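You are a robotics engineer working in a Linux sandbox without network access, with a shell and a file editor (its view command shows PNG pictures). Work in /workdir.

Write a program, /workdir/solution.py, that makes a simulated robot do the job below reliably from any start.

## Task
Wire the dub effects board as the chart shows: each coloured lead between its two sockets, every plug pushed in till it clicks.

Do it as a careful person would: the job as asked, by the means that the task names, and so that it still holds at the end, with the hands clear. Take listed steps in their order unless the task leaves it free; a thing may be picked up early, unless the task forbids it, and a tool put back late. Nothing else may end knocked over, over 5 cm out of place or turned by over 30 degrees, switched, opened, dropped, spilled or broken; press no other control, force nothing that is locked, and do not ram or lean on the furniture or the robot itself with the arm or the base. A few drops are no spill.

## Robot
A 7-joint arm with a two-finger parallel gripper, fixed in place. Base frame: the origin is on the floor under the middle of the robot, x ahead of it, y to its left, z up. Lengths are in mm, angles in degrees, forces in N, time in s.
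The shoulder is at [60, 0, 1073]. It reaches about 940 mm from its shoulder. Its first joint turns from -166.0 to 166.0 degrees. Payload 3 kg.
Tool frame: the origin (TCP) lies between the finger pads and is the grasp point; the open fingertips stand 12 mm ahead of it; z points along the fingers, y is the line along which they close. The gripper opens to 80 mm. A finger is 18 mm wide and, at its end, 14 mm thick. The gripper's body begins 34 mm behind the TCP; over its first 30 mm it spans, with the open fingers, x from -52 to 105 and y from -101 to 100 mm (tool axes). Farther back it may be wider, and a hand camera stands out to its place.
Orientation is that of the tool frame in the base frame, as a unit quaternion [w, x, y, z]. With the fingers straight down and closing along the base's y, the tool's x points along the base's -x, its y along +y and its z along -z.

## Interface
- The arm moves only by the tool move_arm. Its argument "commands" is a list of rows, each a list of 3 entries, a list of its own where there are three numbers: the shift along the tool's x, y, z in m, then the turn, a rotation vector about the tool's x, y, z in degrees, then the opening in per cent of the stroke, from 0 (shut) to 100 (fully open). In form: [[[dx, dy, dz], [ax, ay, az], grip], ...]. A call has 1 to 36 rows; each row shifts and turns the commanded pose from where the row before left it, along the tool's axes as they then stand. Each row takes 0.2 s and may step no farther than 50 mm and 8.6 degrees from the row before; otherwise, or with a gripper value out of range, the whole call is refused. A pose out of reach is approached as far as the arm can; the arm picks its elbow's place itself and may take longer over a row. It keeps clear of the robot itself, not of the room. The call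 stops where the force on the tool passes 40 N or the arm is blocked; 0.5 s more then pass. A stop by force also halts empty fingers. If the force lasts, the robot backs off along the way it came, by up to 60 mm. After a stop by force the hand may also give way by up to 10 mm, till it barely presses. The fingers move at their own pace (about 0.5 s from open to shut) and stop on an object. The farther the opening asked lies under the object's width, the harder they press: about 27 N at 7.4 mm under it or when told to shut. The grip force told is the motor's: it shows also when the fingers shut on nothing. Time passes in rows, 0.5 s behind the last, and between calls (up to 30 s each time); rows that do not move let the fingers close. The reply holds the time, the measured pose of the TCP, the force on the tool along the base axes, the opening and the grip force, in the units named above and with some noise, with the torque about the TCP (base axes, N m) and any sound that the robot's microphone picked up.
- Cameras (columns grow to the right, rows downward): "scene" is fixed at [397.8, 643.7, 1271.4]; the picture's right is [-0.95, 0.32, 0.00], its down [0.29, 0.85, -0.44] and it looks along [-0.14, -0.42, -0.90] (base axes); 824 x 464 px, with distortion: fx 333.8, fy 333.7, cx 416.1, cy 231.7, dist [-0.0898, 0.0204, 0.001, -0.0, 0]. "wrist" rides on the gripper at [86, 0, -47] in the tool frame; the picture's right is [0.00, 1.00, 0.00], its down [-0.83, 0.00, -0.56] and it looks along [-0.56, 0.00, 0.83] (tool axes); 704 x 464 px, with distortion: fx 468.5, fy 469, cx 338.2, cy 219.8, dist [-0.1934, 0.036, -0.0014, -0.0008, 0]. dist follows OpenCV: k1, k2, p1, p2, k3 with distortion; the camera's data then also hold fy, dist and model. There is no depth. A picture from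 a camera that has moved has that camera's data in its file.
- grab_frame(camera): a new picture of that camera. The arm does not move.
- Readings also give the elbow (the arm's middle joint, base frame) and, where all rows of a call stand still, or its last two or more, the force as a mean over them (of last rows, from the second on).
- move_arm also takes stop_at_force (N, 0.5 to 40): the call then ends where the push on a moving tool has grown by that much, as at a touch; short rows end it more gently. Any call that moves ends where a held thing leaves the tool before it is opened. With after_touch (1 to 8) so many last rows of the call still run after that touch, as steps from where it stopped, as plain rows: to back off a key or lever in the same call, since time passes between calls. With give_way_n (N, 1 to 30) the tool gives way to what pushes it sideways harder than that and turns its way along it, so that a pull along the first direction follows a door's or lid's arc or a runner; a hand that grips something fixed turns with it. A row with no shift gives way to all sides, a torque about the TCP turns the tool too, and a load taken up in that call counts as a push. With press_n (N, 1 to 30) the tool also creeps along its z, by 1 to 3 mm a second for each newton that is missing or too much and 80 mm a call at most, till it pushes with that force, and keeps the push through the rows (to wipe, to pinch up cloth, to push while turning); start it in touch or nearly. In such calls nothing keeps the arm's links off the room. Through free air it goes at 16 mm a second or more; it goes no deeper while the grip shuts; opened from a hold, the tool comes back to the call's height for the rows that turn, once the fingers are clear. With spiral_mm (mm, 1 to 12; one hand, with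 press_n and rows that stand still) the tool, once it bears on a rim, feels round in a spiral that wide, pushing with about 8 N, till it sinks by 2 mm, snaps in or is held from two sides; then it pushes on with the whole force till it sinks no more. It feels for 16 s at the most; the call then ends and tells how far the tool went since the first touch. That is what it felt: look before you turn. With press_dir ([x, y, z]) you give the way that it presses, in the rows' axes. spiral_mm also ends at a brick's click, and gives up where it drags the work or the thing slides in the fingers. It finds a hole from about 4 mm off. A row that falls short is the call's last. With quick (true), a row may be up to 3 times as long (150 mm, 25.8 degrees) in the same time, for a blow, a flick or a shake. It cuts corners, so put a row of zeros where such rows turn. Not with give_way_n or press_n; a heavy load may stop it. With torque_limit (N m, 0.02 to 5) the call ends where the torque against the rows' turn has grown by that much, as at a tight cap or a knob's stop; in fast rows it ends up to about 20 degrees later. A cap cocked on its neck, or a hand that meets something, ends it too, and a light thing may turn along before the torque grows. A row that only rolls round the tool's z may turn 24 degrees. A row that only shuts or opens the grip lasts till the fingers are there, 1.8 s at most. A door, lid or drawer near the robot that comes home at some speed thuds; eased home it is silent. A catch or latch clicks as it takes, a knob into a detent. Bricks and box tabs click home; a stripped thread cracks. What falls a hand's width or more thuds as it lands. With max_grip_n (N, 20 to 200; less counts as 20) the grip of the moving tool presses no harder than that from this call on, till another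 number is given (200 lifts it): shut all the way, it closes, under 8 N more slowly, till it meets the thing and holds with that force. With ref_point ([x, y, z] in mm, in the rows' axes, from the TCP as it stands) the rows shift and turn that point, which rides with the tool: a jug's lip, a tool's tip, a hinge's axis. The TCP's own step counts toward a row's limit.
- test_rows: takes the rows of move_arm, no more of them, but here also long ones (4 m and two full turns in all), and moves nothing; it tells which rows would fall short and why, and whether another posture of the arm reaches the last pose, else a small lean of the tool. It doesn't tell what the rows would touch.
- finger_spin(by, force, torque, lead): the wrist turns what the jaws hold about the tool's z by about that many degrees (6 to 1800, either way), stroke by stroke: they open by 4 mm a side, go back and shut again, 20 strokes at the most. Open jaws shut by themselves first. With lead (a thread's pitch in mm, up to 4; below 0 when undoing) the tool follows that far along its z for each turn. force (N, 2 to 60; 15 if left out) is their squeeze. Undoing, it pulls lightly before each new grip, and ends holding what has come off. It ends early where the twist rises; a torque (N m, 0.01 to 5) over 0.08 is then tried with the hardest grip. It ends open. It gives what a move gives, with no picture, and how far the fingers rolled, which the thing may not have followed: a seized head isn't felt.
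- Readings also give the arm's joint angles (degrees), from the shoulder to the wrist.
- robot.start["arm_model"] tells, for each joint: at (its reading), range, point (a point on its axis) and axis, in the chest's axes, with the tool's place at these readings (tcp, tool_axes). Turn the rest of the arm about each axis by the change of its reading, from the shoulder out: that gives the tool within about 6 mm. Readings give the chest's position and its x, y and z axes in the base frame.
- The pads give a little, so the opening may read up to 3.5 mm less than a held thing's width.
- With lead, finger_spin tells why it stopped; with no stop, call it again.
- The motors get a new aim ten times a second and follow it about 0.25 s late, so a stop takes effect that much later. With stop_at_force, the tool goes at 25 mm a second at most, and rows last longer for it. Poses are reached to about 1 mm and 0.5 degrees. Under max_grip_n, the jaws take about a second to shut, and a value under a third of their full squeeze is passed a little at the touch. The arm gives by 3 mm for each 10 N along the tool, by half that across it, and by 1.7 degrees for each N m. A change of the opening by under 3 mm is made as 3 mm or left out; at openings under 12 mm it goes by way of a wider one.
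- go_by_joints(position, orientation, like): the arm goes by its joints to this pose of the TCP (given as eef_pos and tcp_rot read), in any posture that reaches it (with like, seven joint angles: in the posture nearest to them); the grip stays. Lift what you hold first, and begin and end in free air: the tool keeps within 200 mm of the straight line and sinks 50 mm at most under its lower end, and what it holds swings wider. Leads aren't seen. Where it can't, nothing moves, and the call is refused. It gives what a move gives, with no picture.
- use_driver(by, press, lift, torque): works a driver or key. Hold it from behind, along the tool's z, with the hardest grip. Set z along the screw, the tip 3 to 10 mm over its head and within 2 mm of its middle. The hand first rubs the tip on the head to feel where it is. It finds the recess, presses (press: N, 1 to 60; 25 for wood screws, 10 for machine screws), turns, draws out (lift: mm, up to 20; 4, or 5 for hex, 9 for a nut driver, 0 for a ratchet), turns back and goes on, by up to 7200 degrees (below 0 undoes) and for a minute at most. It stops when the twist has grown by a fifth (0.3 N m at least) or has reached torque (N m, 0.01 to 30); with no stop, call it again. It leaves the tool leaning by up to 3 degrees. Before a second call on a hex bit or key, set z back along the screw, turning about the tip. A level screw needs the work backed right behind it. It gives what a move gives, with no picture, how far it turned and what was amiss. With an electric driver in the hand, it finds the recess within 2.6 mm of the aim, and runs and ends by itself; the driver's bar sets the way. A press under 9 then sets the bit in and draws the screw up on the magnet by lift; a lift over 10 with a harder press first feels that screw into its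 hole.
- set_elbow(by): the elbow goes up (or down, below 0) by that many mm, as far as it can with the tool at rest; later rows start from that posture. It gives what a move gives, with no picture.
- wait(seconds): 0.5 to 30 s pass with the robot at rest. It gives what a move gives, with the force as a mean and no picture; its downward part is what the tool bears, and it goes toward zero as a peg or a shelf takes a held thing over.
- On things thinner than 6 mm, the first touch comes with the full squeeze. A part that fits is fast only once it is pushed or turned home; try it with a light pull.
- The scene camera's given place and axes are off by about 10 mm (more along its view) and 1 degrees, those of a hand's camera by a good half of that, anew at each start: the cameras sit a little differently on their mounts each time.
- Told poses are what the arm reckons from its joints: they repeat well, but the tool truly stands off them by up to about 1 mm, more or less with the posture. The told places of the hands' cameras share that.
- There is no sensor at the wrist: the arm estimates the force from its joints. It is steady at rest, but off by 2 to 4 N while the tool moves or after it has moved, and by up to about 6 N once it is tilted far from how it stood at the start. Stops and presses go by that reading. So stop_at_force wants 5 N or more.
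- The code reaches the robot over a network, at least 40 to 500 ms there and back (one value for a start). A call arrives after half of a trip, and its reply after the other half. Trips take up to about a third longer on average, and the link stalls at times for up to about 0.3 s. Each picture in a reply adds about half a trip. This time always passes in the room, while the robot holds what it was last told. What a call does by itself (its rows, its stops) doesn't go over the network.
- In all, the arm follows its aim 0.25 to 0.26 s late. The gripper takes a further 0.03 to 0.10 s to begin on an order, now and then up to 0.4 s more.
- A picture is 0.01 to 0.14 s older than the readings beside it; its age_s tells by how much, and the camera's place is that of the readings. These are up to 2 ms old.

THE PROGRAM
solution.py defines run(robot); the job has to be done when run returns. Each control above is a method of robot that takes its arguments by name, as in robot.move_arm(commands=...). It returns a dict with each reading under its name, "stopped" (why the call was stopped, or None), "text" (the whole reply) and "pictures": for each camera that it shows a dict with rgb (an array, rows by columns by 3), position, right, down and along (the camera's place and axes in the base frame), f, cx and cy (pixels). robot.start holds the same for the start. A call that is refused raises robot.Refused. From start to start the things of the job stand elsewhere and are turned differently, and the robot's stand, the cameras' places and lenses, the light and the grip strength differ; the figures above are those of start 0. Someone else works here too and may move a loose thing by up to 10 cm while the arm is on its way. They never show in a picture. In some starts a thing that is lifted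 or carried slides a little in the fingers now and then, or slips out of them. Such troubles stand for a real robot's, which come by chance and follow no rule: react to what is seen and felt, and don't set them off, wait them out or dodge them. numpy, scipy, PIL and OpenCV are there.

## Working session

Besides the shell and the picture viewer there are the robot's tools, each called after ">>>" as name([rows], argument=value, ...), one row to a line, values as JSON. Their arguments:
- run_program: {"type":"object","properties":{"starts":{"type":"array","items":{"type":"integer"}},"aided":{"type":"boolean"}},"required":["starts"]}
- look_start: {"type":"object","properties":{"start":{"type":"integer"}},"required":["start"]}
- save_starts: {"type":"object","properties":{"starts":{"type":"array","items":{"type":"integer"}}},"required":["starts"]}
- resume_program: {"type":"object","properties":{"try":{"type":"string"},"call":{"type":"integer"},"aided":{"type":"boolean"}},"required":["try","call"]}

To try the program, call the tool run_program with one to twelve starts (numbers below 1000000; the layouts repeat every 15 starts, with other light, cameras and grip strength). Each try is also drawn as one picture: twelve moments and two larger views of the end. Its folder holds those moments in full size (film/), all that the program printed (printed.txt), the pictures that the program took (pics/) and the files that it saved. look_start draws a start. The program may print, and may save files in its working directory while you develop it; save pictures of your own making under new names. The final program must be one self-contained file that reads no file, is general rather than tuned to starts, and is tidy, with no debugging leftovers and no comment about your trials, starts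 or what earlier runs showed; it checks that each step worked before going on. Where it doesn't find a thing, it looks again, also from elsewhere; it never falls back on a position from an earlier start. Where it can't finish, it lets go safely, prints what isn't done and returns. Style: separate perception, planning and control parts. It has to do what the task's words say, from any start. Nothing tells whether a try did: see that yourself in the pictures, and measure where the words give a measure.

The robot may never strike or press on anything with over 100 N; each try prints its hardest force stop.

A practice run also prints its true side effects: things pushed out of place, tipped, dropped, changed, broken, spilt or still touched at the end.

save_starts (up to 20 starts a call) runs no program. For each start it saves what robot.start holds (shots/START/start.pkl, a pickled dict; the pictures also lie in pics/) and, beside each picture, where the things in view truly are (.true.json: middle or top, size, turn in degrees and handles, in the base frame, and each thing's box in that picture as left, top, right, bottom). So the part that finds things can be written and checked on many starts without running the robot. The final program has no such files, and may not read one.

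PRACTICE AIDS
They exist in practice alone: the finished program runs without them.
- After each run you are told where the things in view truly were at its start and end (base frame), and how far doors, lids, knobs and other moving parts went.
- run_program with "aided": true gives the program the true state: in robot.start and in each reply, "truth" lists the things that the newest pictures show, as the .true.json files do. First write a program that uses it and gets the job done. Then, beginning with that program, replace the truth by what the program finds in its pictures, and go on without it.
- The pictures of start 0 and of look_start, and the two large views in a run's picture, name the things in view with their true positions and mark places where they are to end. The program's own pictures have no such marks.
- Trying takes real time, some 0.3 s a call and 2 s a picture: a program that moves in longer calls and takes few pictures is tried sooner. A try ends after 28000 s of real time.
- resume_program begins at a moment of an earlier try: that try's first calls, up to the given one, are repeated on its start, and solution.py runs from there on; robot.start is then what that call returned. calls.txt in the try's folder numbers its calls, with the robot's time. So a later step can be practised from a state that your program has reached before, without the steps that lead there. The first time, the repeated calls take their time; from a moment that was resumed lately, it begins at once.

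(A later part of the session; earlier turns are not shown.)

```bash
cd /workdir; cat src/00_head.py src/10_geometry.py src/60_plan.py
```

```text
"""Wire a dub effects board with five patch leads, as its chart shows.

The plugs lie flat and the sockets face up, and the hand is too bulky to make that quarter turn
with one fixed grip. So each plug is taken from above, swung upright between the finger pads by
easing its tip against the side of a pedal or of the mixer, and then pushed home till it clicks.

Parts: shapes, geometry, perception, planning, control, and the job that ties them together.
Lengths are in mm, angles in degrees, forces in N.
"""
from contextlib import suppress
from copy import copy
from dataclasses import dataclass
from itertools import product

import cv2
import numpy as np
from scipy.optimize import least_squares
from scipy.spatial.distance import cdist
from scipy.spatial.transform import Rotation

# ------------------------------------------------------------------------------------- shapes

COLOURS = ("red", "yellow", "green", "white", "blue")

# The board in its own frame: u runs along the pedals' sockets from SAMPLER to ECHO, v from the
# pedals to the mixer, and heights count from the common top of the pedals and the mixer.
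SOCKETS = {
    "SAMPLER IN": (-158, 0), "SAMPLER OUT": (-118, 0), "FILTER IN": (-66, 0), "FILTER OUT": (-26, 0),
    "SIREN GATE": (26, 0), "SIREN OUT": (66, 0), "ECHO IN": (118, 0), "ECHO OUT": (158, 0),
    "CH 1": (-112, 80), "CH 2": (-56, 80), "CH 3": (0, 80), "SEND": (56, 80), "RETURN": (112, 80),
}
DIALS = [(u, 118) for u in (-112, -56, 0, 56, 112)]
PEDAL_U = (-138, -46, 46, 138)
PEDAL_HALF_WIDTH, PEDAL_FRONT, PEDAL_BACK = 39, -97, 19
MIXER_HALF_WIDTH, MIXER_FRONT, MIXER_BACK = 148, 43, 153
PLATE_HALF_WIDTH, PLATE_FRONT, PLATE_BACK, PLATE_TOP = 194, -110, 178, -30
SWITCH_V, SWITCH_RADIUS, SWITCH_HEIGHT = -68, 8, 14
TABLE_TOP = -40
USUAL_TOP_HEIGHT = 770      # where the search for the board begins; the height is then measured
CHART_HALF_WIDTH, CHART_FOOT, CHART_SLOPE = 330, 185, 1.4       # the chart's stand, behind the mixer

# A plug, as radius over the distance from its tip: pin, barrel, boot.
PIN_LENGTH, PIN_RADIUS = 30.0, 3.17
BARREL_RADIUS, BOOT_RADIUS = 7.5, 4.5
PLUG_MIDDLE = 46.0
CORD_RADIUS = 2.4
EASY_SPAN = 220.0       # how far apart a lead's plugs can be without its cord pulling

# The robot: the hand camera's nominal place and line of sight, and the hand, in the tool frame.
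CAMERA_AT = np.array([86.0, 0.0, -47.0])
CAMERA_LOOKS = np.array([-0.562, 0.0, 0.827])
GRIP_POINT = np.array([0.0, 0.0, 5.7])      # where a plug's axis crosses the pads
FINGER_HALF_WIDTH, FINGER_THICKNESS, FINGER_END = 9.0, 14.0, 12.0
HAND_FACES = ((-31, 31, 101, -34), (-52, -28, 20, -38), (74, 105, 14, -38))     # x from, x to, half y, z
RELEASE_OPENING = 24.0
SHOULDER_AT = np.array([60.0, 0.0, 1073.0])
WRIST_MIDDLE, WRIST_PLAY = -45.0, 152.0
AXIAL_GIVE, SIDE_GIVE = 0.4, 0.25       # how far the arm yields to a newton

UP = np.array([0.0, 0.0, 1.0])


# ----------------------------------------------------------------------------------- geometry

def unit(v):
    v = np.asarray(v, float)
    return v / np.maximum(np.linalg.norm(v, axis=-1, keepdims=True), 1e-12)


def sind(angle):
    return np.sin(np.radians(angle))


def cosd(angle):
    return np.cos(np.radians(angle))


def wrap(angle):
    return (angle + 180.0) % 360.0 - 180.0


def heading(v):
    return float(np.degrees(np.arctan2(v[1], v[0])))


def level(yaw):
    """The level unit vector with this heading."""
    return np.array([cosd(yaw), sind(yaw), 0.0])


def turn(axis, angle):
    return Rotation.from_rotvec(unit(axis) * np.radians(angle)).as_matrix()


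def tool_axes(yaw, lean=0.0):
    """Fingers down, camera side towards `yaw`; a positive lean lowers the camera side."""
    x = level(yaw)
    return np.column_stack([x, np.cross(-UP, x), -UP]) @ turn([0, 1, 0], -lean)


def normals_of(axis):
    """Two unit vectors at right angles to `axis` and to each other."""
    first = unit(np.cross(axis, UP if abs(axis[2]) < 0.9 else [1.0, 0.0, 0.0]))
    return first, np.cross(axis, first)


def spread_directions(count):
    """Unit vectors spread evenly over the sphere, along a spiral of golden angles."""
    z, yaw = 1 - (np.arange(count) + 0.5) * 2 / count, np.arange(count) * 137.508
    return np.column_stack([np.sqrt(1 - z * z) * cosd(yaw), np.sqrt(1 - z * z) * sind(yaw), z])


@dataclass
class Pose:
    """A place and axes (as columns) in the base frame."""
    at: np.ndarray
    axes: np.ndarray

    def world(self, points):
        return np.asarray(points, float) @ self.axes.T + self.at

    def local(self, points):
        return (np.asarray(points, float) - self.at) @ self.axes

    def shifted(self, by):
        return Pose(self.at + by, self.axes)

    def turned(self, axis, angle, about):
        spin = turn(axis, angle)
        return Pose(about + spin @ (self.at - about), spin @ self.axes)

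    def raised_to(self, z):
        return self.shifted(UP * max(0.0, z - self.at[2]))

    @property
    def yaw(self):
        return heading(np.cross(self.axes[:, 1], -UP))

    @property
    def lean(self):
        return float(np.degrees(np.arcsin(-self.axes[2, 0])))


class Board(Pose):
    def __init__(self, origin, yaw):
        super().__init__(np.asarray(origin, float), turn(UP, yaw))

    @property
    def yaw(self):
        return heading(self.axes[:, 0])

    def inward(self, side):
        """The heading from the board's left (-1) or right (1) side to its middle."""
        return self.yaw + 90.0 * (1 + side)

    def point(self, u, v, height=0.0):
        return self.world([u, v, height])

    def socket(self, name):
        return self.point(*SOCKETS[name])

    @property
    def table_z(self):
        return self.at[2] + TABLE_TOP


@dataclass
class Plug:
    """A plug's tip, and its axis, which points from the cord to the tip."""
    tip: np.ndarray
    axis: np.ndarray
    score: float = 0.0

    def at(self, s):
        """The point(s) on the axis `s` behind the tip."""
        return self.tip - np.multiply.outer(s, self.axis)

    @property
    def middle(self):
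        return self.at(PLUG_MIDDLE)

    @property
    def swing(self):
        """In the tool frame: how far the plug points to the camera's side from straight ahead."""
        return heading(self.axis[[2, 0]])

    @property
    def reach(self):
        """In the tool frame: how far the tip stands out from the grip."""
        return float((self.tip - GRIP_POINT) @ self.axis)

    @property
    def offset(self):
        """In the tool frame: how far the axis passes from the pads' middle, towards the camera."""
        return float(np.cross(self.axis, self.tip - GRIP_POINT)[1])

    def seen_from(self, pose):
        return Plug(pose.local(self.tip), self.axis @ pose.axes, self.score)


def held_as(swing, reach, offset):
    """A plug in the tool frame; arrays of the three measures give arrays of tips and axes."""
    axis = np.stack([sind(swing), np.zeros_like(swing), cosd(swing)], -1)
    return Plug(GRIP_POINT + (reach * axis.T).T + (offset * axis[..., ::-1].T).T * [1, 0, -1], axis)


# ----------------------------------------------------------------------------------- planning

# Heights of the TCP over the board's top.
LOW_CARRY, OVER_LOOPS, FREE_TRAVEL = 80, 140, 210
LEAD_LANDS, LEAD_HANGS, LEAD_CLEARS_BOARD = 255, 345, 430

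# The board's solid parts: u from, u to, v from, v to, top.
BLOCKS = ([(-PLATE_HALF_WIDTH, PLATE_HALF_WIDTH, PLATE_FRONT, PLATE_BACK, PLATE_TOP),
           (-MIXER_HALF_WIDTH, MIXER_HALF_WIDTH, MIXER_FRONT, MIXER_BACK, 0)]
          + [(u - PEDAL_HALF_WIDTH, u + PEDAL_HALF_WIDTH, PEDAL_FRONT, PEDAL_BACK, 0) for u in PEDAL_U]
          + [(u - SWITCH_RADIUS, u + SWITCH_RADIUS, SWITCH_V - SWITCH_RADIUS, SWITCH_V + SWITCH_RADIUS, SWITCH_HEIGHT)
             for u in PEDAL_U])
# A plug as a row of balls: distance from the tip, radius.
PLUG_BALLS = np.array([(s, PIN_RADIUS) for s in (3, 9, 15, 21, 27)] + [(s, BARREL_RADIUS) for s in (35, 42, 50, 58)]
                      + [(s, BOOT_RADIUS) for s in (67, 73)])


def above_ground(board, points, margin=0.0):
    """How high points are over the table, the board and the chart, each grown sideways by `margin`."""
    u, v, height = np.moveaxis(board.local(points), -1, 0)
    ground = TABLE_TOP + np.maximum(v - CHART_FOOT, 0) * CHART_SLOPE * (np.abs(u) < CHART_HALF_WIDTH)
    for left, right, front, back, top in BLOCKS:
        within = (u > left - margin) & (u < right + margin) & (v > front - margin) & (v < back + margin)
        ground = np.where(within, np.maximum(ground, top), ground)
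    return height - ground


def from_plugs(plugs, points):
    """The least distance between the plugs and the points, with all that is straight above these."""
    if not plugs:
        return np.inf
    balls = np.concatenate([plug.at(PLUG_BALLS[:, 0]) for plug in plugs])
    apart = np.hypot(cdist(points[:, :2], balls[:, :2]), np.maximum(points[:, 2:] - balls[:, 2], 0))
    return float(np.min(apart - np.tile(PLUG_BALLS[:, 1], len(plugs))))


def clutter(views, points):
    """The share of the points at which every view shows a lead."""
    shown = [np.max([view.unwarp(lead_mask(view, colour), points) for colour in COLOURS], axis=0) for view in views]
    return float(np.mean(np.min(shown, axis=0))) if views else 0.0


def face(xs, ys, z):
    return np.array([(x, y, z) for x in xs for y in ys], float)


def finger_ends(opening):
    """Points of the fingers' end faces in the tool frame."""
    ys = np.linspace(opening / 2, opening / 2 + FINGER_THICKNESS, 5)
    return face(np.linspace(-FINGER_HALF_WIDTH, FINGER_HALF_WIDTH, 5), np.r_[ys, -ys], FINGER_END)


def footprint(opening):
    """Points close together, in the tool frame, at which a cord would get under a finger or into the grip."""
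    ys = np.linspace(BARREL_RADIUS + 3.5, opening / 2 + FINGER_THICKNESS + 1.5, 12)
    return face(np.linspace(-1, 1, 12) * (FINGER_HALF_WIDTH + 1.5), np.r_[ys, -ys], FINGER_END - CORD_RADIUS)


def hand_points(opening):
    """Points all over the side of the hand that faces the work, in the tool frame."""
    flanks = [face((-FINGER_HALF_WIDTH, 0, FINGER_HALF_WIDTH), np.array([-1, 1]) * (opening / 2 + 16 - z / 4), z)
              for z in (4, -4, -12, -20, -28)]
    body = [face(np.linspace(x0, x1, int((x1 - x0) / 7) + 2), np.linspace(-half, half, int(half / 3.5) + 2), z)
            for x0, x1, half, z in HAND_FACES]
    return np.concatenate([finger_ends(opening)] + flanks + body)


def wrist_angle(pose):
    """About where the last joint stands at this pose."""
    return WRIST_MIDDLE + wrap(heading(pose.at - SHOULDER_AT) + 180.0 - pose.yaw - WRIST_MIDDLE)


def wrist_strain(pose):
    """By how many degrees the last joint would be too near its stop."""
    return max(0.0, abs(wrist_angle(pose) - WRIST_MIDDLE) - WRIST_PLAY)


def turning_path(start, goal, wrist):
    """Poses along a straight line that turn the way the last joint, now at `wrist`, has room to."""
    now = wrist + wrap(wrist_angle(start) - wrist)
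    spin = now - wrist_angle(goal) + wrap(heading(goal.at - SHOULDER_AT) - heading(start.at - SHOULDER_AT))
    return [Pose(start.at + part * (goal.at - start.at),
                 tool_axes(start.yaw + part * spin, start.lean + part * (goal.lean - start.lean)))
            for part in np.linspace(0, 1, int(abs(spin) // 60) + 2)[1:]]


def view_pose(target, yaw, lean, distance):
    """The tool's pose at which its camera looks at the target from this distance."""
    axes = tool_axes(yaw, lean)
    return Pose(target - axes @ (CAMERA_AT + distance * CAMERA_LOOKS), axes)


@dataclass
class Grasp:
    """The fingers come down at `entry`, go across to `pose`, moving the plug by `shove`, and shut there.

    They still hold well if something stops them up to `leeway` above that.
    """
    entry: Pose
    pose: Pose
    shove: np.ndarray
    opening: float
    leeway: float
    cost: float = 0.0

    def likeness(self, other):
        """Up to 1 where the fingers of both grasps come down at the same places."""
        mine, theirs = (grasp.entry.world(face([0], np.array([-1, 1]) * (grasp.opening + FINGER_THICKNESS) / 2, 0))
                        for grasp in (self, other))
        return float(np.mean(np.exp(-(cdist(mine, theirs).min(axis=1) / 12) ** 2)))


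def lift_needed(board, hand, *poses):
    """By how much the hand must be raised to clear the ground on its way through these poses."""
    way = np.linspace(poses[0].world(hand), poses[-1].world(hand), 2 * len(poses) - 1)
    return max(np.max(np.where(hand[:, 2] < FINGER_END, 2.5, 0.2) - above_ground(board, way, 2.0)), 0.5)


def plan_grasp(board, plug, others, views=(), failed=()):
    """The best grasp across the barrel with the camera on the pin's side; None if there's no room.

    Where something lies close beside the barrel, the fingers come down askew and turn the plug as
    they shut, or elsewhere along it and push the thing aside, or higher and shove the plug clear.
    """
    dip = float(np.degrees(np.arcsin(-plug.axis[2])))
    skews = sorted(range(-48, 49, 8), key=abs) if dip < 65 else range(-180, 180, 20)
    slides = (0, 12, 24, 36, 48, 60, 72, -12, -24, -36) if abs(dip) < 30 else (0,)
    shoves = (0, -12, 12, -24, 24) if abs(dip) < 30 else (0,)
    others = [other for other in others if np.linalg.norm(other.middle - plug.middle) < 200]
    best = None
    for shove, skew, station, spare in product(shoves, skews, (52, 55, 49), (13, 7)):
        slant = abs(skew) * (dip < 65)
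        opening = (2 * BARREL_RADIUS + 2 * FINGER_HALF_WIDTH * sind(slant)) / cosd(slant) + spare
        over = Pose(plug.at(station), tool_axes(heading(plug.axis) + skew, max(min(dip + 5, 0), -35)))
        pose = over.shifted(shove * over.axes[:, 1])
        awkward = (abs(skew) / 90 + slant / 11 + max(slant - 24, 0) / 10 + abs(station - 52 + slant / 16) / 6
                   + 0.5 * (spare < 10) + 2 * (shove != 0) + abs(shove) / 12 + wrist_strain(pose) / 3)
        if best and awkward > best.cost:
            continue
        hand = hand_points(opening)
        lift = lift_needed(board, hand, pose)
        if lift > 8.5:
            continue
        body_room = from_plugs(others, pose.world(hand[hand[:, 2] < -25]) + UP * lift)
        for slide in (0,) if shove else slides:
            entry = over.shifted(slide * level(heading(plug.axis)))
            entry_lift = lift_needed(board, hand, entry, pose)
            grasp = Grasp(entry.shifted(UP * entry_lift), pose.shifted(UP * lift), pose.at - over.at,
                          opening, max(7 - entry_lift, 3.0))
            room = min(body_room, from_plugs(others, grasp.entry.world(hand)))
            if room < -0.5 or entry_lift > (15.5 if shove else lift + 0.1):
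                continue
            cords = clutter(views, grasp.entry.world(footprint(opening)))
            grasp.cost = (awkward + max(lift - 5.5, 0) + (slide != 0) + abs(slide) / 25 + 1.5 * max(3 - room, 0)
                          + 4 * ramp(cords, 0.005, 0.05) + 12 * cords + 4 * sum(map(grasp.likeness, failed)))
            if best is None or grasp.cost < best.cost:
                best = grasp
    return best


UPRIGHT = held_as(0.0, 52.0, 0.0)       # a plug in the middle of the pads, along the fingers
NEARLY_UPRIGHT = 14.0                   # the swing up to which a lean of the hand makes up for it


def when_swung(held):
    """How a held plug is likely to sit once it is swung upright: it creeps away from the camera."""
    part, spare = sind(held.swing), held.reach - UPRIGHT.reach
    return held_as(4.2 - 0.85 * np.clip(spare, -6, 6) * part, held.reach + (1.4 - held.offset) * part,
                   held.offset + (0.16 * spare - 0.25 * held.offset - 6.2) * part)


def sits_well(held):
    """Whether the held plug lies well enough between the pads to be pushed, or to be swung first."""
    if held.swing < NEARLY_UPRIGHT:
        return 39 < held.reach < 64 and held.swing > -20 and -9.5 < held.offset < 8
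    swung = when_swung(held)
    return 45 < held.reach < 61.5 and 43 < swung.reach < 60 and held.swing < 110 and -9.5 < swung.offset < 8


# A held plug is swung upright along this course. Each step gives its swing in the tool and the
# tool's lean; together they set how steeply the plug points at the wall.
PIVOT_SWINGS = (-4, 8, 25, 40, 60, 75, 100)
PIVOT_LEANS = (-20, -10, 0, 10, 20, 25, 25)
WALL_U, WALL_V, WALL_DEPTH = PEDAL_U[-1] + PEDAL_HALF_WIDTH, -35.0, 7.0


def pivot_path(board, held, side):
    """Poses that keep the held plug's tip on the outer pedal's wall while the hand goes over it."""
    inward, grip = level(board.inward(side)), held.at(held.reach)
    ball = board.point(side * WALL_U, WALL_V, -WALL_DEPTH) - inward * (PIN_RADIUS - 1)
    poses = []
    for swing in np.linspace(held.swing, PIVOT_SWINGS[0], int(held.swing // 8) + 3):
        lean = np.interp(swing, PIVOT_SWINGS, PIVOT_LEANS)
        axes = tool_axes(board.inward(side), lean)
        axis = axes @ [sind(swing), 0, cosd(swing)]
        poses.append(Pose(ball - axis * (held.reach - PIN_RADIUS) - axes @ grip, axes))
    return poses


def over_socket(board, socket, held, yaw, height):
    """The tool's pose at which the held plug stands upright with its tip `height` over the socket."""
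    axes = tool_axes(yaw, held.swing)
    return Pose(board.socket(socket) + UP * height - axes @ held.tip, axes)


def plan_push(board, socket, held, standing, wanted, failed=()):
    """A yaw near the wanted one at which the hand has room to push the held plug home; None if there is none."""
    hand, options = hand_points(RELEASE_OPENING), []
    for twist in range(-165, 181, 15):
        yaw = wanted + twist
        pose = over_socket(board, socket, held, yaw, -PIN_LENGTH)
        points = pose.world(hand)
        room = min(from_plugs(standing, points), above_ground(board, points, 2.0).min() - 2)
        cost = (abs(twist) / 45 + max(2 - room, 0) + wrist_strain(pose) / 3
                + 0.7 * sum(abs(wrap(yaw - before)) < 25 for before in failed))
        if room > -2:
            options.append((cost, yaw))
    return min(options)[1] if options else None


def plan_anchor(sockets, lies):
    """Which socket to take first, and the side to which the rest of the lead is then laid out."""
    return min(product(sockets, (-1, 1)), key=lambda choice: 40 * (choice[1] != lies)
               + 4 * max(0, 50 - choice[1] * SOCKETS[choice[0]][0]) - 0.1 * choice[1] * SOCKETS[choice[0]][0])


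def plan_order(wiring, lying):
    """The leads, given the u at which each lies, in the order in which to wire them.

    Those next to the board come first, but none whose first plug another lead would be laid out over.
    """
    anchors = {colour: plan_anchor(wiring[colour], np.sign(u)) for colour, u in lying.items()}

    def in_way_of(colour, other):
        (u, v), (other_u, other_v) = SOCKETS[anchors[colour][0]], SOCKETS[anchors[other][0]]
        return v == other_v and (u - other_u) * anchors[other][1] > 0

    order = []
    while len(order) < len(lying):
        left = [colour for colour in lying if colour not in order]
        free = [colour for colour in left if not any(in_way_of(colour, other) for other in left)]
        order.append(min(free or left, key=lambda colour: abs(lying[colour])))
    return order + [colour for colour in COLOURS if colour not in order]


def lay_out_path(board, socket, side, farther, aside):
    """Poses from one at which the lead hangs free, by one at which its other plug lands, to the socket."""
    u, v = SOCKETS[socket]
    out, across = max(side * u + 140, 265) + farther, 0.3 * v + aside
    return [Pose(board.point(*place), tool_axes(board.inward(side))) for place in
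            ((side * (out + 25), across, LEAD_HANGS), (side * out, across, LEAD_LANDS), (u, v, OVER_LOOPS))]


def plan_resting_place(board, now, picked_yaw, side, anchor, others, views):
    """A pose near the present one at which to put a plug down on free table.

    A cord loops if it is twisted and slack, so the plug is turned back and drawn away from the anchor.
    """
    hand, options = hand_points(45.0), []
    for u, v, yaw in product(range(240, 420, 25), range(-50, 111, 20), (picked_yaw, now.yaw, board.yaw - 90)):
        pose = Pose(board.point(side * u, v, TABLE_TOP + FINGER_END), tool_axes(yaw))
        patch = pose.world(face(np.arange(-30, 56, 8), np.arange(-32, 33, 8), FINGER_END - CORD_RADIUS))
        stretch = 0 if anchor is None else np.linalg.norm(pose.at - board.socket(anchor)) - EASY_SPAN
        cost = (np.linalg.norm((pose.at - now.at)[:2]) / 100 + abs(wrap(yaw - picked_yaw)) / 60
                + max(stretch / 10, -stretch / 30) + wrist_strain(pose)
                + max(20 - from_plugs(others, patch), 0) / 5 + max(12 - from_plugs(others, pose.world(hand)), 0) / 3
                + 20 * np.mean(above_ground(board, patch, 8.0) < 0) + 30 * clutter(views, patch))
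        options.append((cost, len(options), pose))
    return min(options)[2]
```

```bash
cd /workdir; cat dev/trace.py dev/resume.sh dev/show.py; cat runs/025_start110/notes.txt | tail -30; tail -40 runs/025_start110/moves.txt
```

```text
# ======== development tracing
import pickle, traceback, time as _time
np.set_printoptions(precision=1, suppress=True, linewidth=200)
class Rec:
    def __init__(s,robot): s.r=robot; s.start=robot.start; s.Refused=robot.Refused; s.log=[]; s.state={k:v for k,v in robot.start.items() if k!='pictures'}; s.n=0; s.truth=robot.start.get('truth')
    def __getattr__(s,name):
        def call(**kw):
            if s.state['time']>_CAP: raise _Cap()
            r=getattr(s.r,name)(**kw); s.n+=1
            if 'eef_pos' in r: s.state={k:v for k,v in r.items() if k not in('pictures','truth','text')}
            if name=='grab_frame':
                s.truth=r.get('truth'); p=dict(r['pictures'][kw['camera']]); p['rgb']=cv2.imencode('.png',p['rgb'])[1]
                s.log.append(dict(tag='/'.join(_stack),colour=_G.get('colour'),call=s.n,cam=kw['camera'],pic=p,truth=r.get('truth'),state=s.state))
            elif r.get('stopped') or r.get('heard'): _note('   !',name,(r.get('stopped') or '')[:70],r.get('heard') or '',_where())
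            if name!='grab_frame': print(f"[{s.n}] {'/'.join(_stack[-2:])} {name} {len(kw.get('commands',[]))} {_where(1)} {r.get('heard') or ''} {(r.get('stopped') or '')[:40]}",file=_G['c'],flush=True)
            return r
        return call
class _Cap(BaseException): pass
_CAP=2400
_stack=[]; _G={}
def _note(*a): print(f"[{_G['r'].n}]",*a,file=_G['f'],flush=True)
def _i(x): return '('+','.join(str(int(round(float(k)))) for k in x)+')'
def _where(fine=0):
    j=_G['job']; st=_G['r'].state; b=j.board
    if fine and b: return f"t{st['time']:.0f} aim{b.local(j.arm.aim.at)} at{b.local(st['eef_pos'])} F{np.array(st['contact_force'])@b.axes} gap{st['finger_gap']} q{_i(st['joint angles'])}"
    return f"t{st['time']:.0f} at{_i(b.local(st['eef_pos']) if b else st['eef_pos'])} F{_i(st['contact_force'])} gap{st['finger_gap']} q{_i(st['joint angles'])}"
def _pl(p):
    b=_G['job'].board
    return 'None' if p is None else f"{_i(b.local(p.at(39)))}h{wrap(heading(p.axis)-b.yaw):.0f}d{np.degrees(np.arcsin(-p.axis[2])):.0f}s{p.score:.2f}"
def _tr(c):
    b=_G['job'].board
    return 'T:'+' '.join(f"{_i(b.local(t['centre']))}t{t['tilt']:.0f}" for t in _G['r'].truth or [] if t['name']==f'{c} plug')
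def _th():
    P=_G['job'].arm.pose; ts=[t for t in _G['r'].truth or [] if t['name']==f"{_G['colour']} plug"]
    if not ts: return ''
    t=min(ts,key=lambda t:np.linalg.norm(np.array(t['centre'])-P.at)); x=level(P.yaw); a=x*sind(t['tilt'])-UP*cosd(t['tilt'])
    return 'T:'+_h(Plug(np.array(t['centre'])+39*a,a).seen_from(P))
def _h(h): g=h.at(h.reach); return f"sw{h.swing:.0f} reach{h.reach:.1f} grip({g[0]:.1f},{g[2]:.1f}) tip{h.tip}"
def _wrap(owner,name,show=None):
    f=owner[name] if isinstance(owner,dict) else getattr(owner,name)
    def g(*a,**k):
        _stack.append(name)
        if name=='wire': _G['colour']=a[1]
        try: r=f(*a,**k)
        except Setback as e:
            if not getattr(e,'told',0): e.told=1; _note('SETBACK','/'.join(_stack[1:]),e,_where())
            raise
        finally: _stack.pop()
        if show:
            try: s=show(r,*a,**k)
            except Exception as e: s='trace error '+repr(e)
            if s is not None: _note(name,s)
        return r
    if isinstance(owner,dict): owner[name]=g
    else: setattr(owner,name,g)
_w=lambda r,*a,**k:_where()
_wrap(Job,'find_board',lambda r,j:f"{[float(x) for x in j.board.at]} {j.board.yaw} {[float(x) for x in j.arm.mount]}")
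_wrap(Job,'find_wiring'); _wrap(Job,'find_leads',lambda r,j:' '.join(c+_i(j.board.local(j.last_seen[c])) if c in j.last_seen else c+'?' for c in COLOURS))
_wrap(Job,'wire',lambda r,j,c:f'{c} ======== '+_where())
_wrap(Job,'look_round',lambda r,j,c,p,t:f"{c} {_i(j.board.local(p))} {[_pl(x) for x in r]} {_tr(c)}")
_wrap(Job,'inspect',lambda r,j:f"{len(j.home)} {j.loose} {r} "+' '.join(f"{_i(j.board.local(t['centre']))}" for t in _G['r'].truth or [] if t['name'].endswith('plug')))
_wrap(Job,'recover',_w); _wrap(Job,'insert'); _wrap(Job,'pick_up'); _wrap(Job,'stand_upright'); _wrap(Job,'grip_in',_w); _wrap(Job,'pull_out',_w); _wrap(Job,'make_sure',_w)
_wrap(globals(),'plug_again',lambda r,v,c,p:f"{_pl(r)} {_tr(c)}")
_wrap(globals(),'held_plug',lambda r,v,c,e,s:f"{_h(r)} sc{r.score:.2f} n{len(v)} {_th()}")
_wrap(globals(),'height_in_socket',lambda r,v,b,s,c:f"{s} {r}" if (r is None and s in _G['job'].home) or (r is not None and abs(r)>2) or len(v)==1 else None)
_wrap(Hand,'pick',lambda r,h,g:f"open{g.opening:.0f} slide{(g.entry.at-g.pose.at)@g.pose.axes[:,0]:.0f} shove{np.linalg.norm(g.shove):.0f} cost{g.cost:.1f} yaw{wrap(g.pose.yaw-h.board.yaw):.0f} dz{r.at[2]-g.pose.at[2]:.1f} "+_where())
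_wrap(Hand,'feed_pin',lambda r,h,s,held,yaw:f"{s} yaw{wrap(yaw-h.board.yaw):.0f} "+_where())
_wrap(Hand,'push_home',lambda r,h,s,**k:f"{s} {r} "+_where())
for _n in('swing_upright','lay_out','put_down','grip_standing'): _wrap(Hand,_n,_w)
for _n in('measure_grip','hover','release','withdraw'): _wrap(Hand,_n)
_run=run; _init=Job.__init__
def _init2(s,robot): _G['job']=s; _init(s,robot)
Job.__init__=_init2
def run(robot):
    _G['r']=Rec(robot); _G['f']=open('notes.txt','w'); _G['c']=open('moves.txt','w')
    try: _run(_G['r'])
    except _Cap: print('CAPPED')
    except Exception: _note(traceback.format_exc()); print(traceback.format_exc()[-400:])
    finally: _note('END',_where(),f'cpu{_time.process_time():.0f}'); pickle.dump(_G['r'].log,open('log.pkl','wb'))
#!/bin/bash
# resume.sh RUN START 'python statements using j' : builds a solution that goes on from a logged state
cd /workdir; cat src/*.py dev/trace.py > solution.py
python3 - "$1" "$2" "$3" >> solution.py <<'P'
import sys
exec(open('/workdir/dev/load.py').read())
b,m,tc=camof(int(sys.argv[1]),int(sys.argv[2]))
print(f'''
def _do(j):
    j.board=Board({list(map(float,b.at))},{b.yaw}); j.hand=Hand(j.arm,j.board); j.arm.mount=np.array({list(map(float,m))}); j.arm.table_colour=np.array({list(map(float,tc))})
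    j.wiring=dict(red=["SAMPLER OUT","FILTER IN"],yellow=["FILTER OUT","CH 1"],green=["SIREN OUT","CH 2"],white=["ECHO OUT","RETURN"],blue=["ECHO IN","SEND"])
    ALL={{s for p in j.wiring.values() for s in p}}; _G['r'].state.setdefault('time',0); _G['colour']='red'
    {sys.argv[3]}
Job.do=_do; _CAP=9999
''')
P
python3 -c "import solution"
exec(open('/workdir/dev/load.py').read())
# show.py run start cols scale call call ...   (nearest picture at or after the call)
run,s,cols,scale=int(sys.argv[1]),int(sys.argv[2]),int(sys.argv[3]),float(sys.argv[4]); L=logof(run,s); ims=[];lab=[]
for c in sys.argv[5:]:
    l=min(L,key=lambda l:abs(l['call']-int(c)-0.1)); im=bgr(l['pic']['rgb']); ims.append(np.uint8(255*(im/255)**0.8)); lab.append(f"{l['call']} {l['tag'].split('/')[-1]}")
mont(ims,cols,'/workdir/tmp/a.png',scale,lab)
[3]    ! move_arm stopped in row 1: the force on the tool changed by as much as was aske  t636 at(-203,-35,71) F(2,-1,-4) gap14.0 q(56,18,12,132,-33,43,-41)
[7] held_plug sw5 reach52.1 grip(-6.6,6.3) tip[-2.2 -0.3 58.2] sc1.45 n2 T:sw55 reach42.1 grip(-7.3,16.3) tip[27.3 -0.2 40.2]
[11]    ! move_arm  thud t647 at(-260,-35,139) F(1,-1,-3) gap24.2 q(-4,21,70,141,22,24,-92)
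[12]    ! move_arm stopped in row 4: the force on the tool passed its limit at 48 N (the   t650 at(-254,-32,163) F(2,-1,-3) gap24.2 q(-15,23,78,140,27,28,-99)
[12] END t650 at(-254,-32,163) F(2,-1,-3) gap24.2 q(-15,23,78,140,27,28,-99) cpu2
[1]  move_arm 1 t635 aim[-204.3  -35.    58.6] at[-204.5  -35.1   58.4] F[ 1.1 -1.2 -1.3] gap14.0 q(57,20,11,131,-34,42,-39)  
[3] measure_grip/withdraw move_arm 1 t636 aim[-204.5  -35.1   58.4] at[-203.3  -34.8   70.9] F[ 2.5  0.6 -3.8] gap14.0 q(56,18,12,132,-33,43,-41)  stopped in row 1: the force on the tool 
[4] measure_grip/withdraw move_arm 2 t638 aim[-203.3  -34.8   70.9] at[-204.3  -35.6   59.5] F[ 0.3 -0.4  2.2] gap14.0 q(57,20,12,131,-34,42,-39)  
[5] measure_grip/withdraw move_arm 9 t640 aim[-203.3  -34.8   58.9] at[-259.1  -35.5   58.8] F[ 0.4 -0.7  0. ] gap14.0 q(10,32,53,140,14,13,-91)  
[6] measure_grip/withdraw move_arm 1 t642 aim[-258.3  -34.8   58.9] at[-259.3  -34.9   83.4] F[-0.4 -1.1 -1.3] gap14.0 q(6,29,58,140,15,16,-90)  
[8] withdraw move_arm 3 t646 aim[-258.3  -34.8   83.4] at[-259.8  -35.5  139.9] F[ 1.2  0.2 -3.8] gap14.0 q(-5,21,70,141,22,24,-92)  
[11]  move_arm 1 t647 aim[-258.3  -34.8  140. ] at[-259.9  -35.2  139.5] F[ 1.3  0.1 -3.2] gap24.2 q(-4,21,70,141,22,24,-92) thud 
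[12]  move_arm 6 t650 aim[-258.3  -34.8  140. ] at[-253.7  -32.1  163.2] F[ 1.8  0.6 -3.2] gap24.2 q(-15,23,78,140,27,28,-99)  stopped in row 4: the force on the tool 
```

```bash
cd /workdir; ls runs/025_start110 runs/025_start110/film; sed -n '/^\[39[0-9]\]/,/^\[42[0-9]\]/p' runs/021_start110/moves.txt | cut -c1-230 | head -50
```

```text
runs/025_start110:
calls.txt
film
film.png
log.pkl
moves.txt
notes.txt
pics
printed.txt
solution.py

runs/025_start110/film:
00_633s.png
01_633s.png
02_633s.png
03_646s.png
04_646s.png
05_646s.png
06_646s.png
07_646s.png
08_646s.png
09_650s.png
10_650s.png
11_650s.png
[391] pick_up/pick move_arm 1 t612 aim[-456.2   60.4    7.5] at[-456.    61.3   -2.7] F[ 0.5 -0.8  2.3] gap27.8 q(87,51,-6,88,7,41,58)  
[392] pick_up/pick move_arm 10 t614 aim[-456.4   61.2   -2.8] at[-456.9   61.3  -27.9] F[ 0.6 -1.1  4.1] gap27.8 q(87,54,-6,87,7,40,58)  
[393] pick_up/pick move_arm 1 t615 aim[-456.4   61.2  -27.8] at[-456.7   61.1  -27.4] F[ 0.6 -0.5  2.6] gap27.8 q(87,54,-6,87,7,40,58)  
[394] pick_up/pick move_arm 1 t616 aim[-456.4   61.2  -27.1] at[-456.7   61.   -26.6] F[ 0.4 -0.5  2.5] gap13.8 q(87,54,-6,87,7,40,58)  
[395] pick_up/pick move_arm 3 t617 aim[-456.4   61.2  -27.1] at[-456.5   60.9   12.7] F[ 0.2 -0.5 -0.4] gap13.8 q(87,49,-6,89,6,42,59)  
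[397] pick_up/measure_grip move_arm 2 t618 aim[-456.4   61.2   12.9] at[-456.8   61.1   37.4] F[ 0.2 -0.2  0.1] gap13.8 q(87,46,-6,90,6,44,59)  
[399] stand_upright/swing_upright move_arm 21 t625 aim[-456.4   61.2   37.9] at[-231.   -35.2   49.6] F[ 1.1 -0.   1.8] gap13.8 q(10,31,50,141,5,14,-85)  
[400] stand_upright/swing_upright move_arm 2 t626 aim[-230.9  -35.3   50.2] at[-230.6  -35.1   20.1] F[ 0.4 -1.2  3.4] gap13.8 q(14,35,45,140,2,10,-85)  
[401] stand_upright/swing_upright move_arm 31 t633 aim[-230.9  -35.3   20.2] at[-197.8  -35.4   44.5] F[-6.1 -1.3 -0.6] gap14.0 q(57,22,10,132,-36,40,-38)  
[402] stand_upright/swing_upright move_arm 4 t634 aim[-194.2  -35.3   44. ] at[-204.2  -34.8   58.7] F[ 1.1 -1.2 -1.4] gap14.0 q(57,20,11,131,-34,42,-39)  
[404] stand_upright/measure_grip move_arm 2 t635 aim[-204.2  -35.3   59. ] at[-201.4  -35.1   78.7] F[  5.7   2.6 -12.5] gap14.0 q(55,17,13,132,-30,43,-43)  
[406] wire/lay_out move_arm 18 t638 aim[-204.2  -35.3   84. ] at[-194.4  -35.6   89.1] F[ 4.5  1.6 -3.3] gap14.0 q(52,15,14,134,-24,41,-51)  stopped in row 5: the force on the tool 
[407] recover/put_down move_arm 1 t639 aim[-194.4  -35.6   89.1] at[-195.7  -36.2   90.2] F[ 4.3  1.8 -8.9] gap14.0 q(52,15,14,134,-24,41,-50)  
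[408] recover/put_down move_arm 8 t641 aim[-194.4  -35.6   89.1] at[-267.5  -29.8   50.9] F[ 0.7 -1.   1.3] gap14.0 q(52,23,17,132,-18,27,-51)  
[409] recover/put_down move_arm 21 t644 aim[-265.  -30.   47.] at[-266.3  -29.2   16.8] F[ 0.1 -0.9  3.4] gap14.0 q(54,28,15,131,-22,24,-49)  stopped in row 12: the force on the tool
[410] recover/put_down move_arm 1 t645 aim[-266.3  -29.2   16.8] at[-266.3  -29.2   16.8] F[ 0.1 -0.9  1.9] gap45.1 q(54,28,15,131,-22,24,-49)  
[411] recover/put_down move_arm 4 t647 aim[-266.3  -29.2   16.8] at[-265.9  -29.4   76.5] F[-0.1 -0.6 -0.7] gap45.1 q(50,19,20,133,-16,30,-53)  
[412] recover/withdraw move_arm 6 t652 aim[-266.3  -29.2   76.8] at[-265.8  -29.4  210.4] F[ 1.1 -1.1 -1. ] gap45.1 q(47,3,25,130,-4,48,-62)  
[413] wire/look_round move_arm 24 t658 aim[-266.3  -29.2  210. ] at[-323.3  -71.5  207.1] F[ 0.1 -1.1  1.4] gap80.0 q(52,2,25,132,10,48,80)  
[415] wire/look_round move_arm 13 t661 aim[-323.5  -71.   206.5] at[-245.9  -99.5  206.6] F[-0.  -0.3  2.3] gap80.0 q(49,-6,23,138,5,55,9)  
[417] pick_up/hover move_arm 14 t665 aim[-246.5  -99.   206.5] at[-283.2  -68.8   82.7] F[ 1.1 -0.2  1.6] gap27.6 q(57,14,17,138,-8,28,-38)  
[419] pick_up/hover move_arm 5 t667 aim[-283.5  -68.    82.2] at[-283.3  -68.7    7.5] F[-0.1 -0.2  1.3] gap27.6 q(60,26,12,136,-16,19,-33)  
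[421] pick_up/pick move_arm 1 t668 aim[-283.3  -68.7    7.5] at[-284.1  -67.9   -2.7] F[-0.  -0.8  1.8] gap27.6 q(61,28,11,136,-17,17,-32)  
```

```bash
cd /workdir; python3 dev/show.py 21 110 2 1.0 398 403 405 414; python3 - <<'P'
import cv2,numpy as np
a=cv2.imread('runs/025_start110/film/00_633s.png'); b=cv2.imread('runs/025_start110/film/06_646s.png'); print(a.shape)
cv2.imwrite('tmp/b.png',np.hstack([a,b]))
P
```

```text
(400, 640, 3)
```

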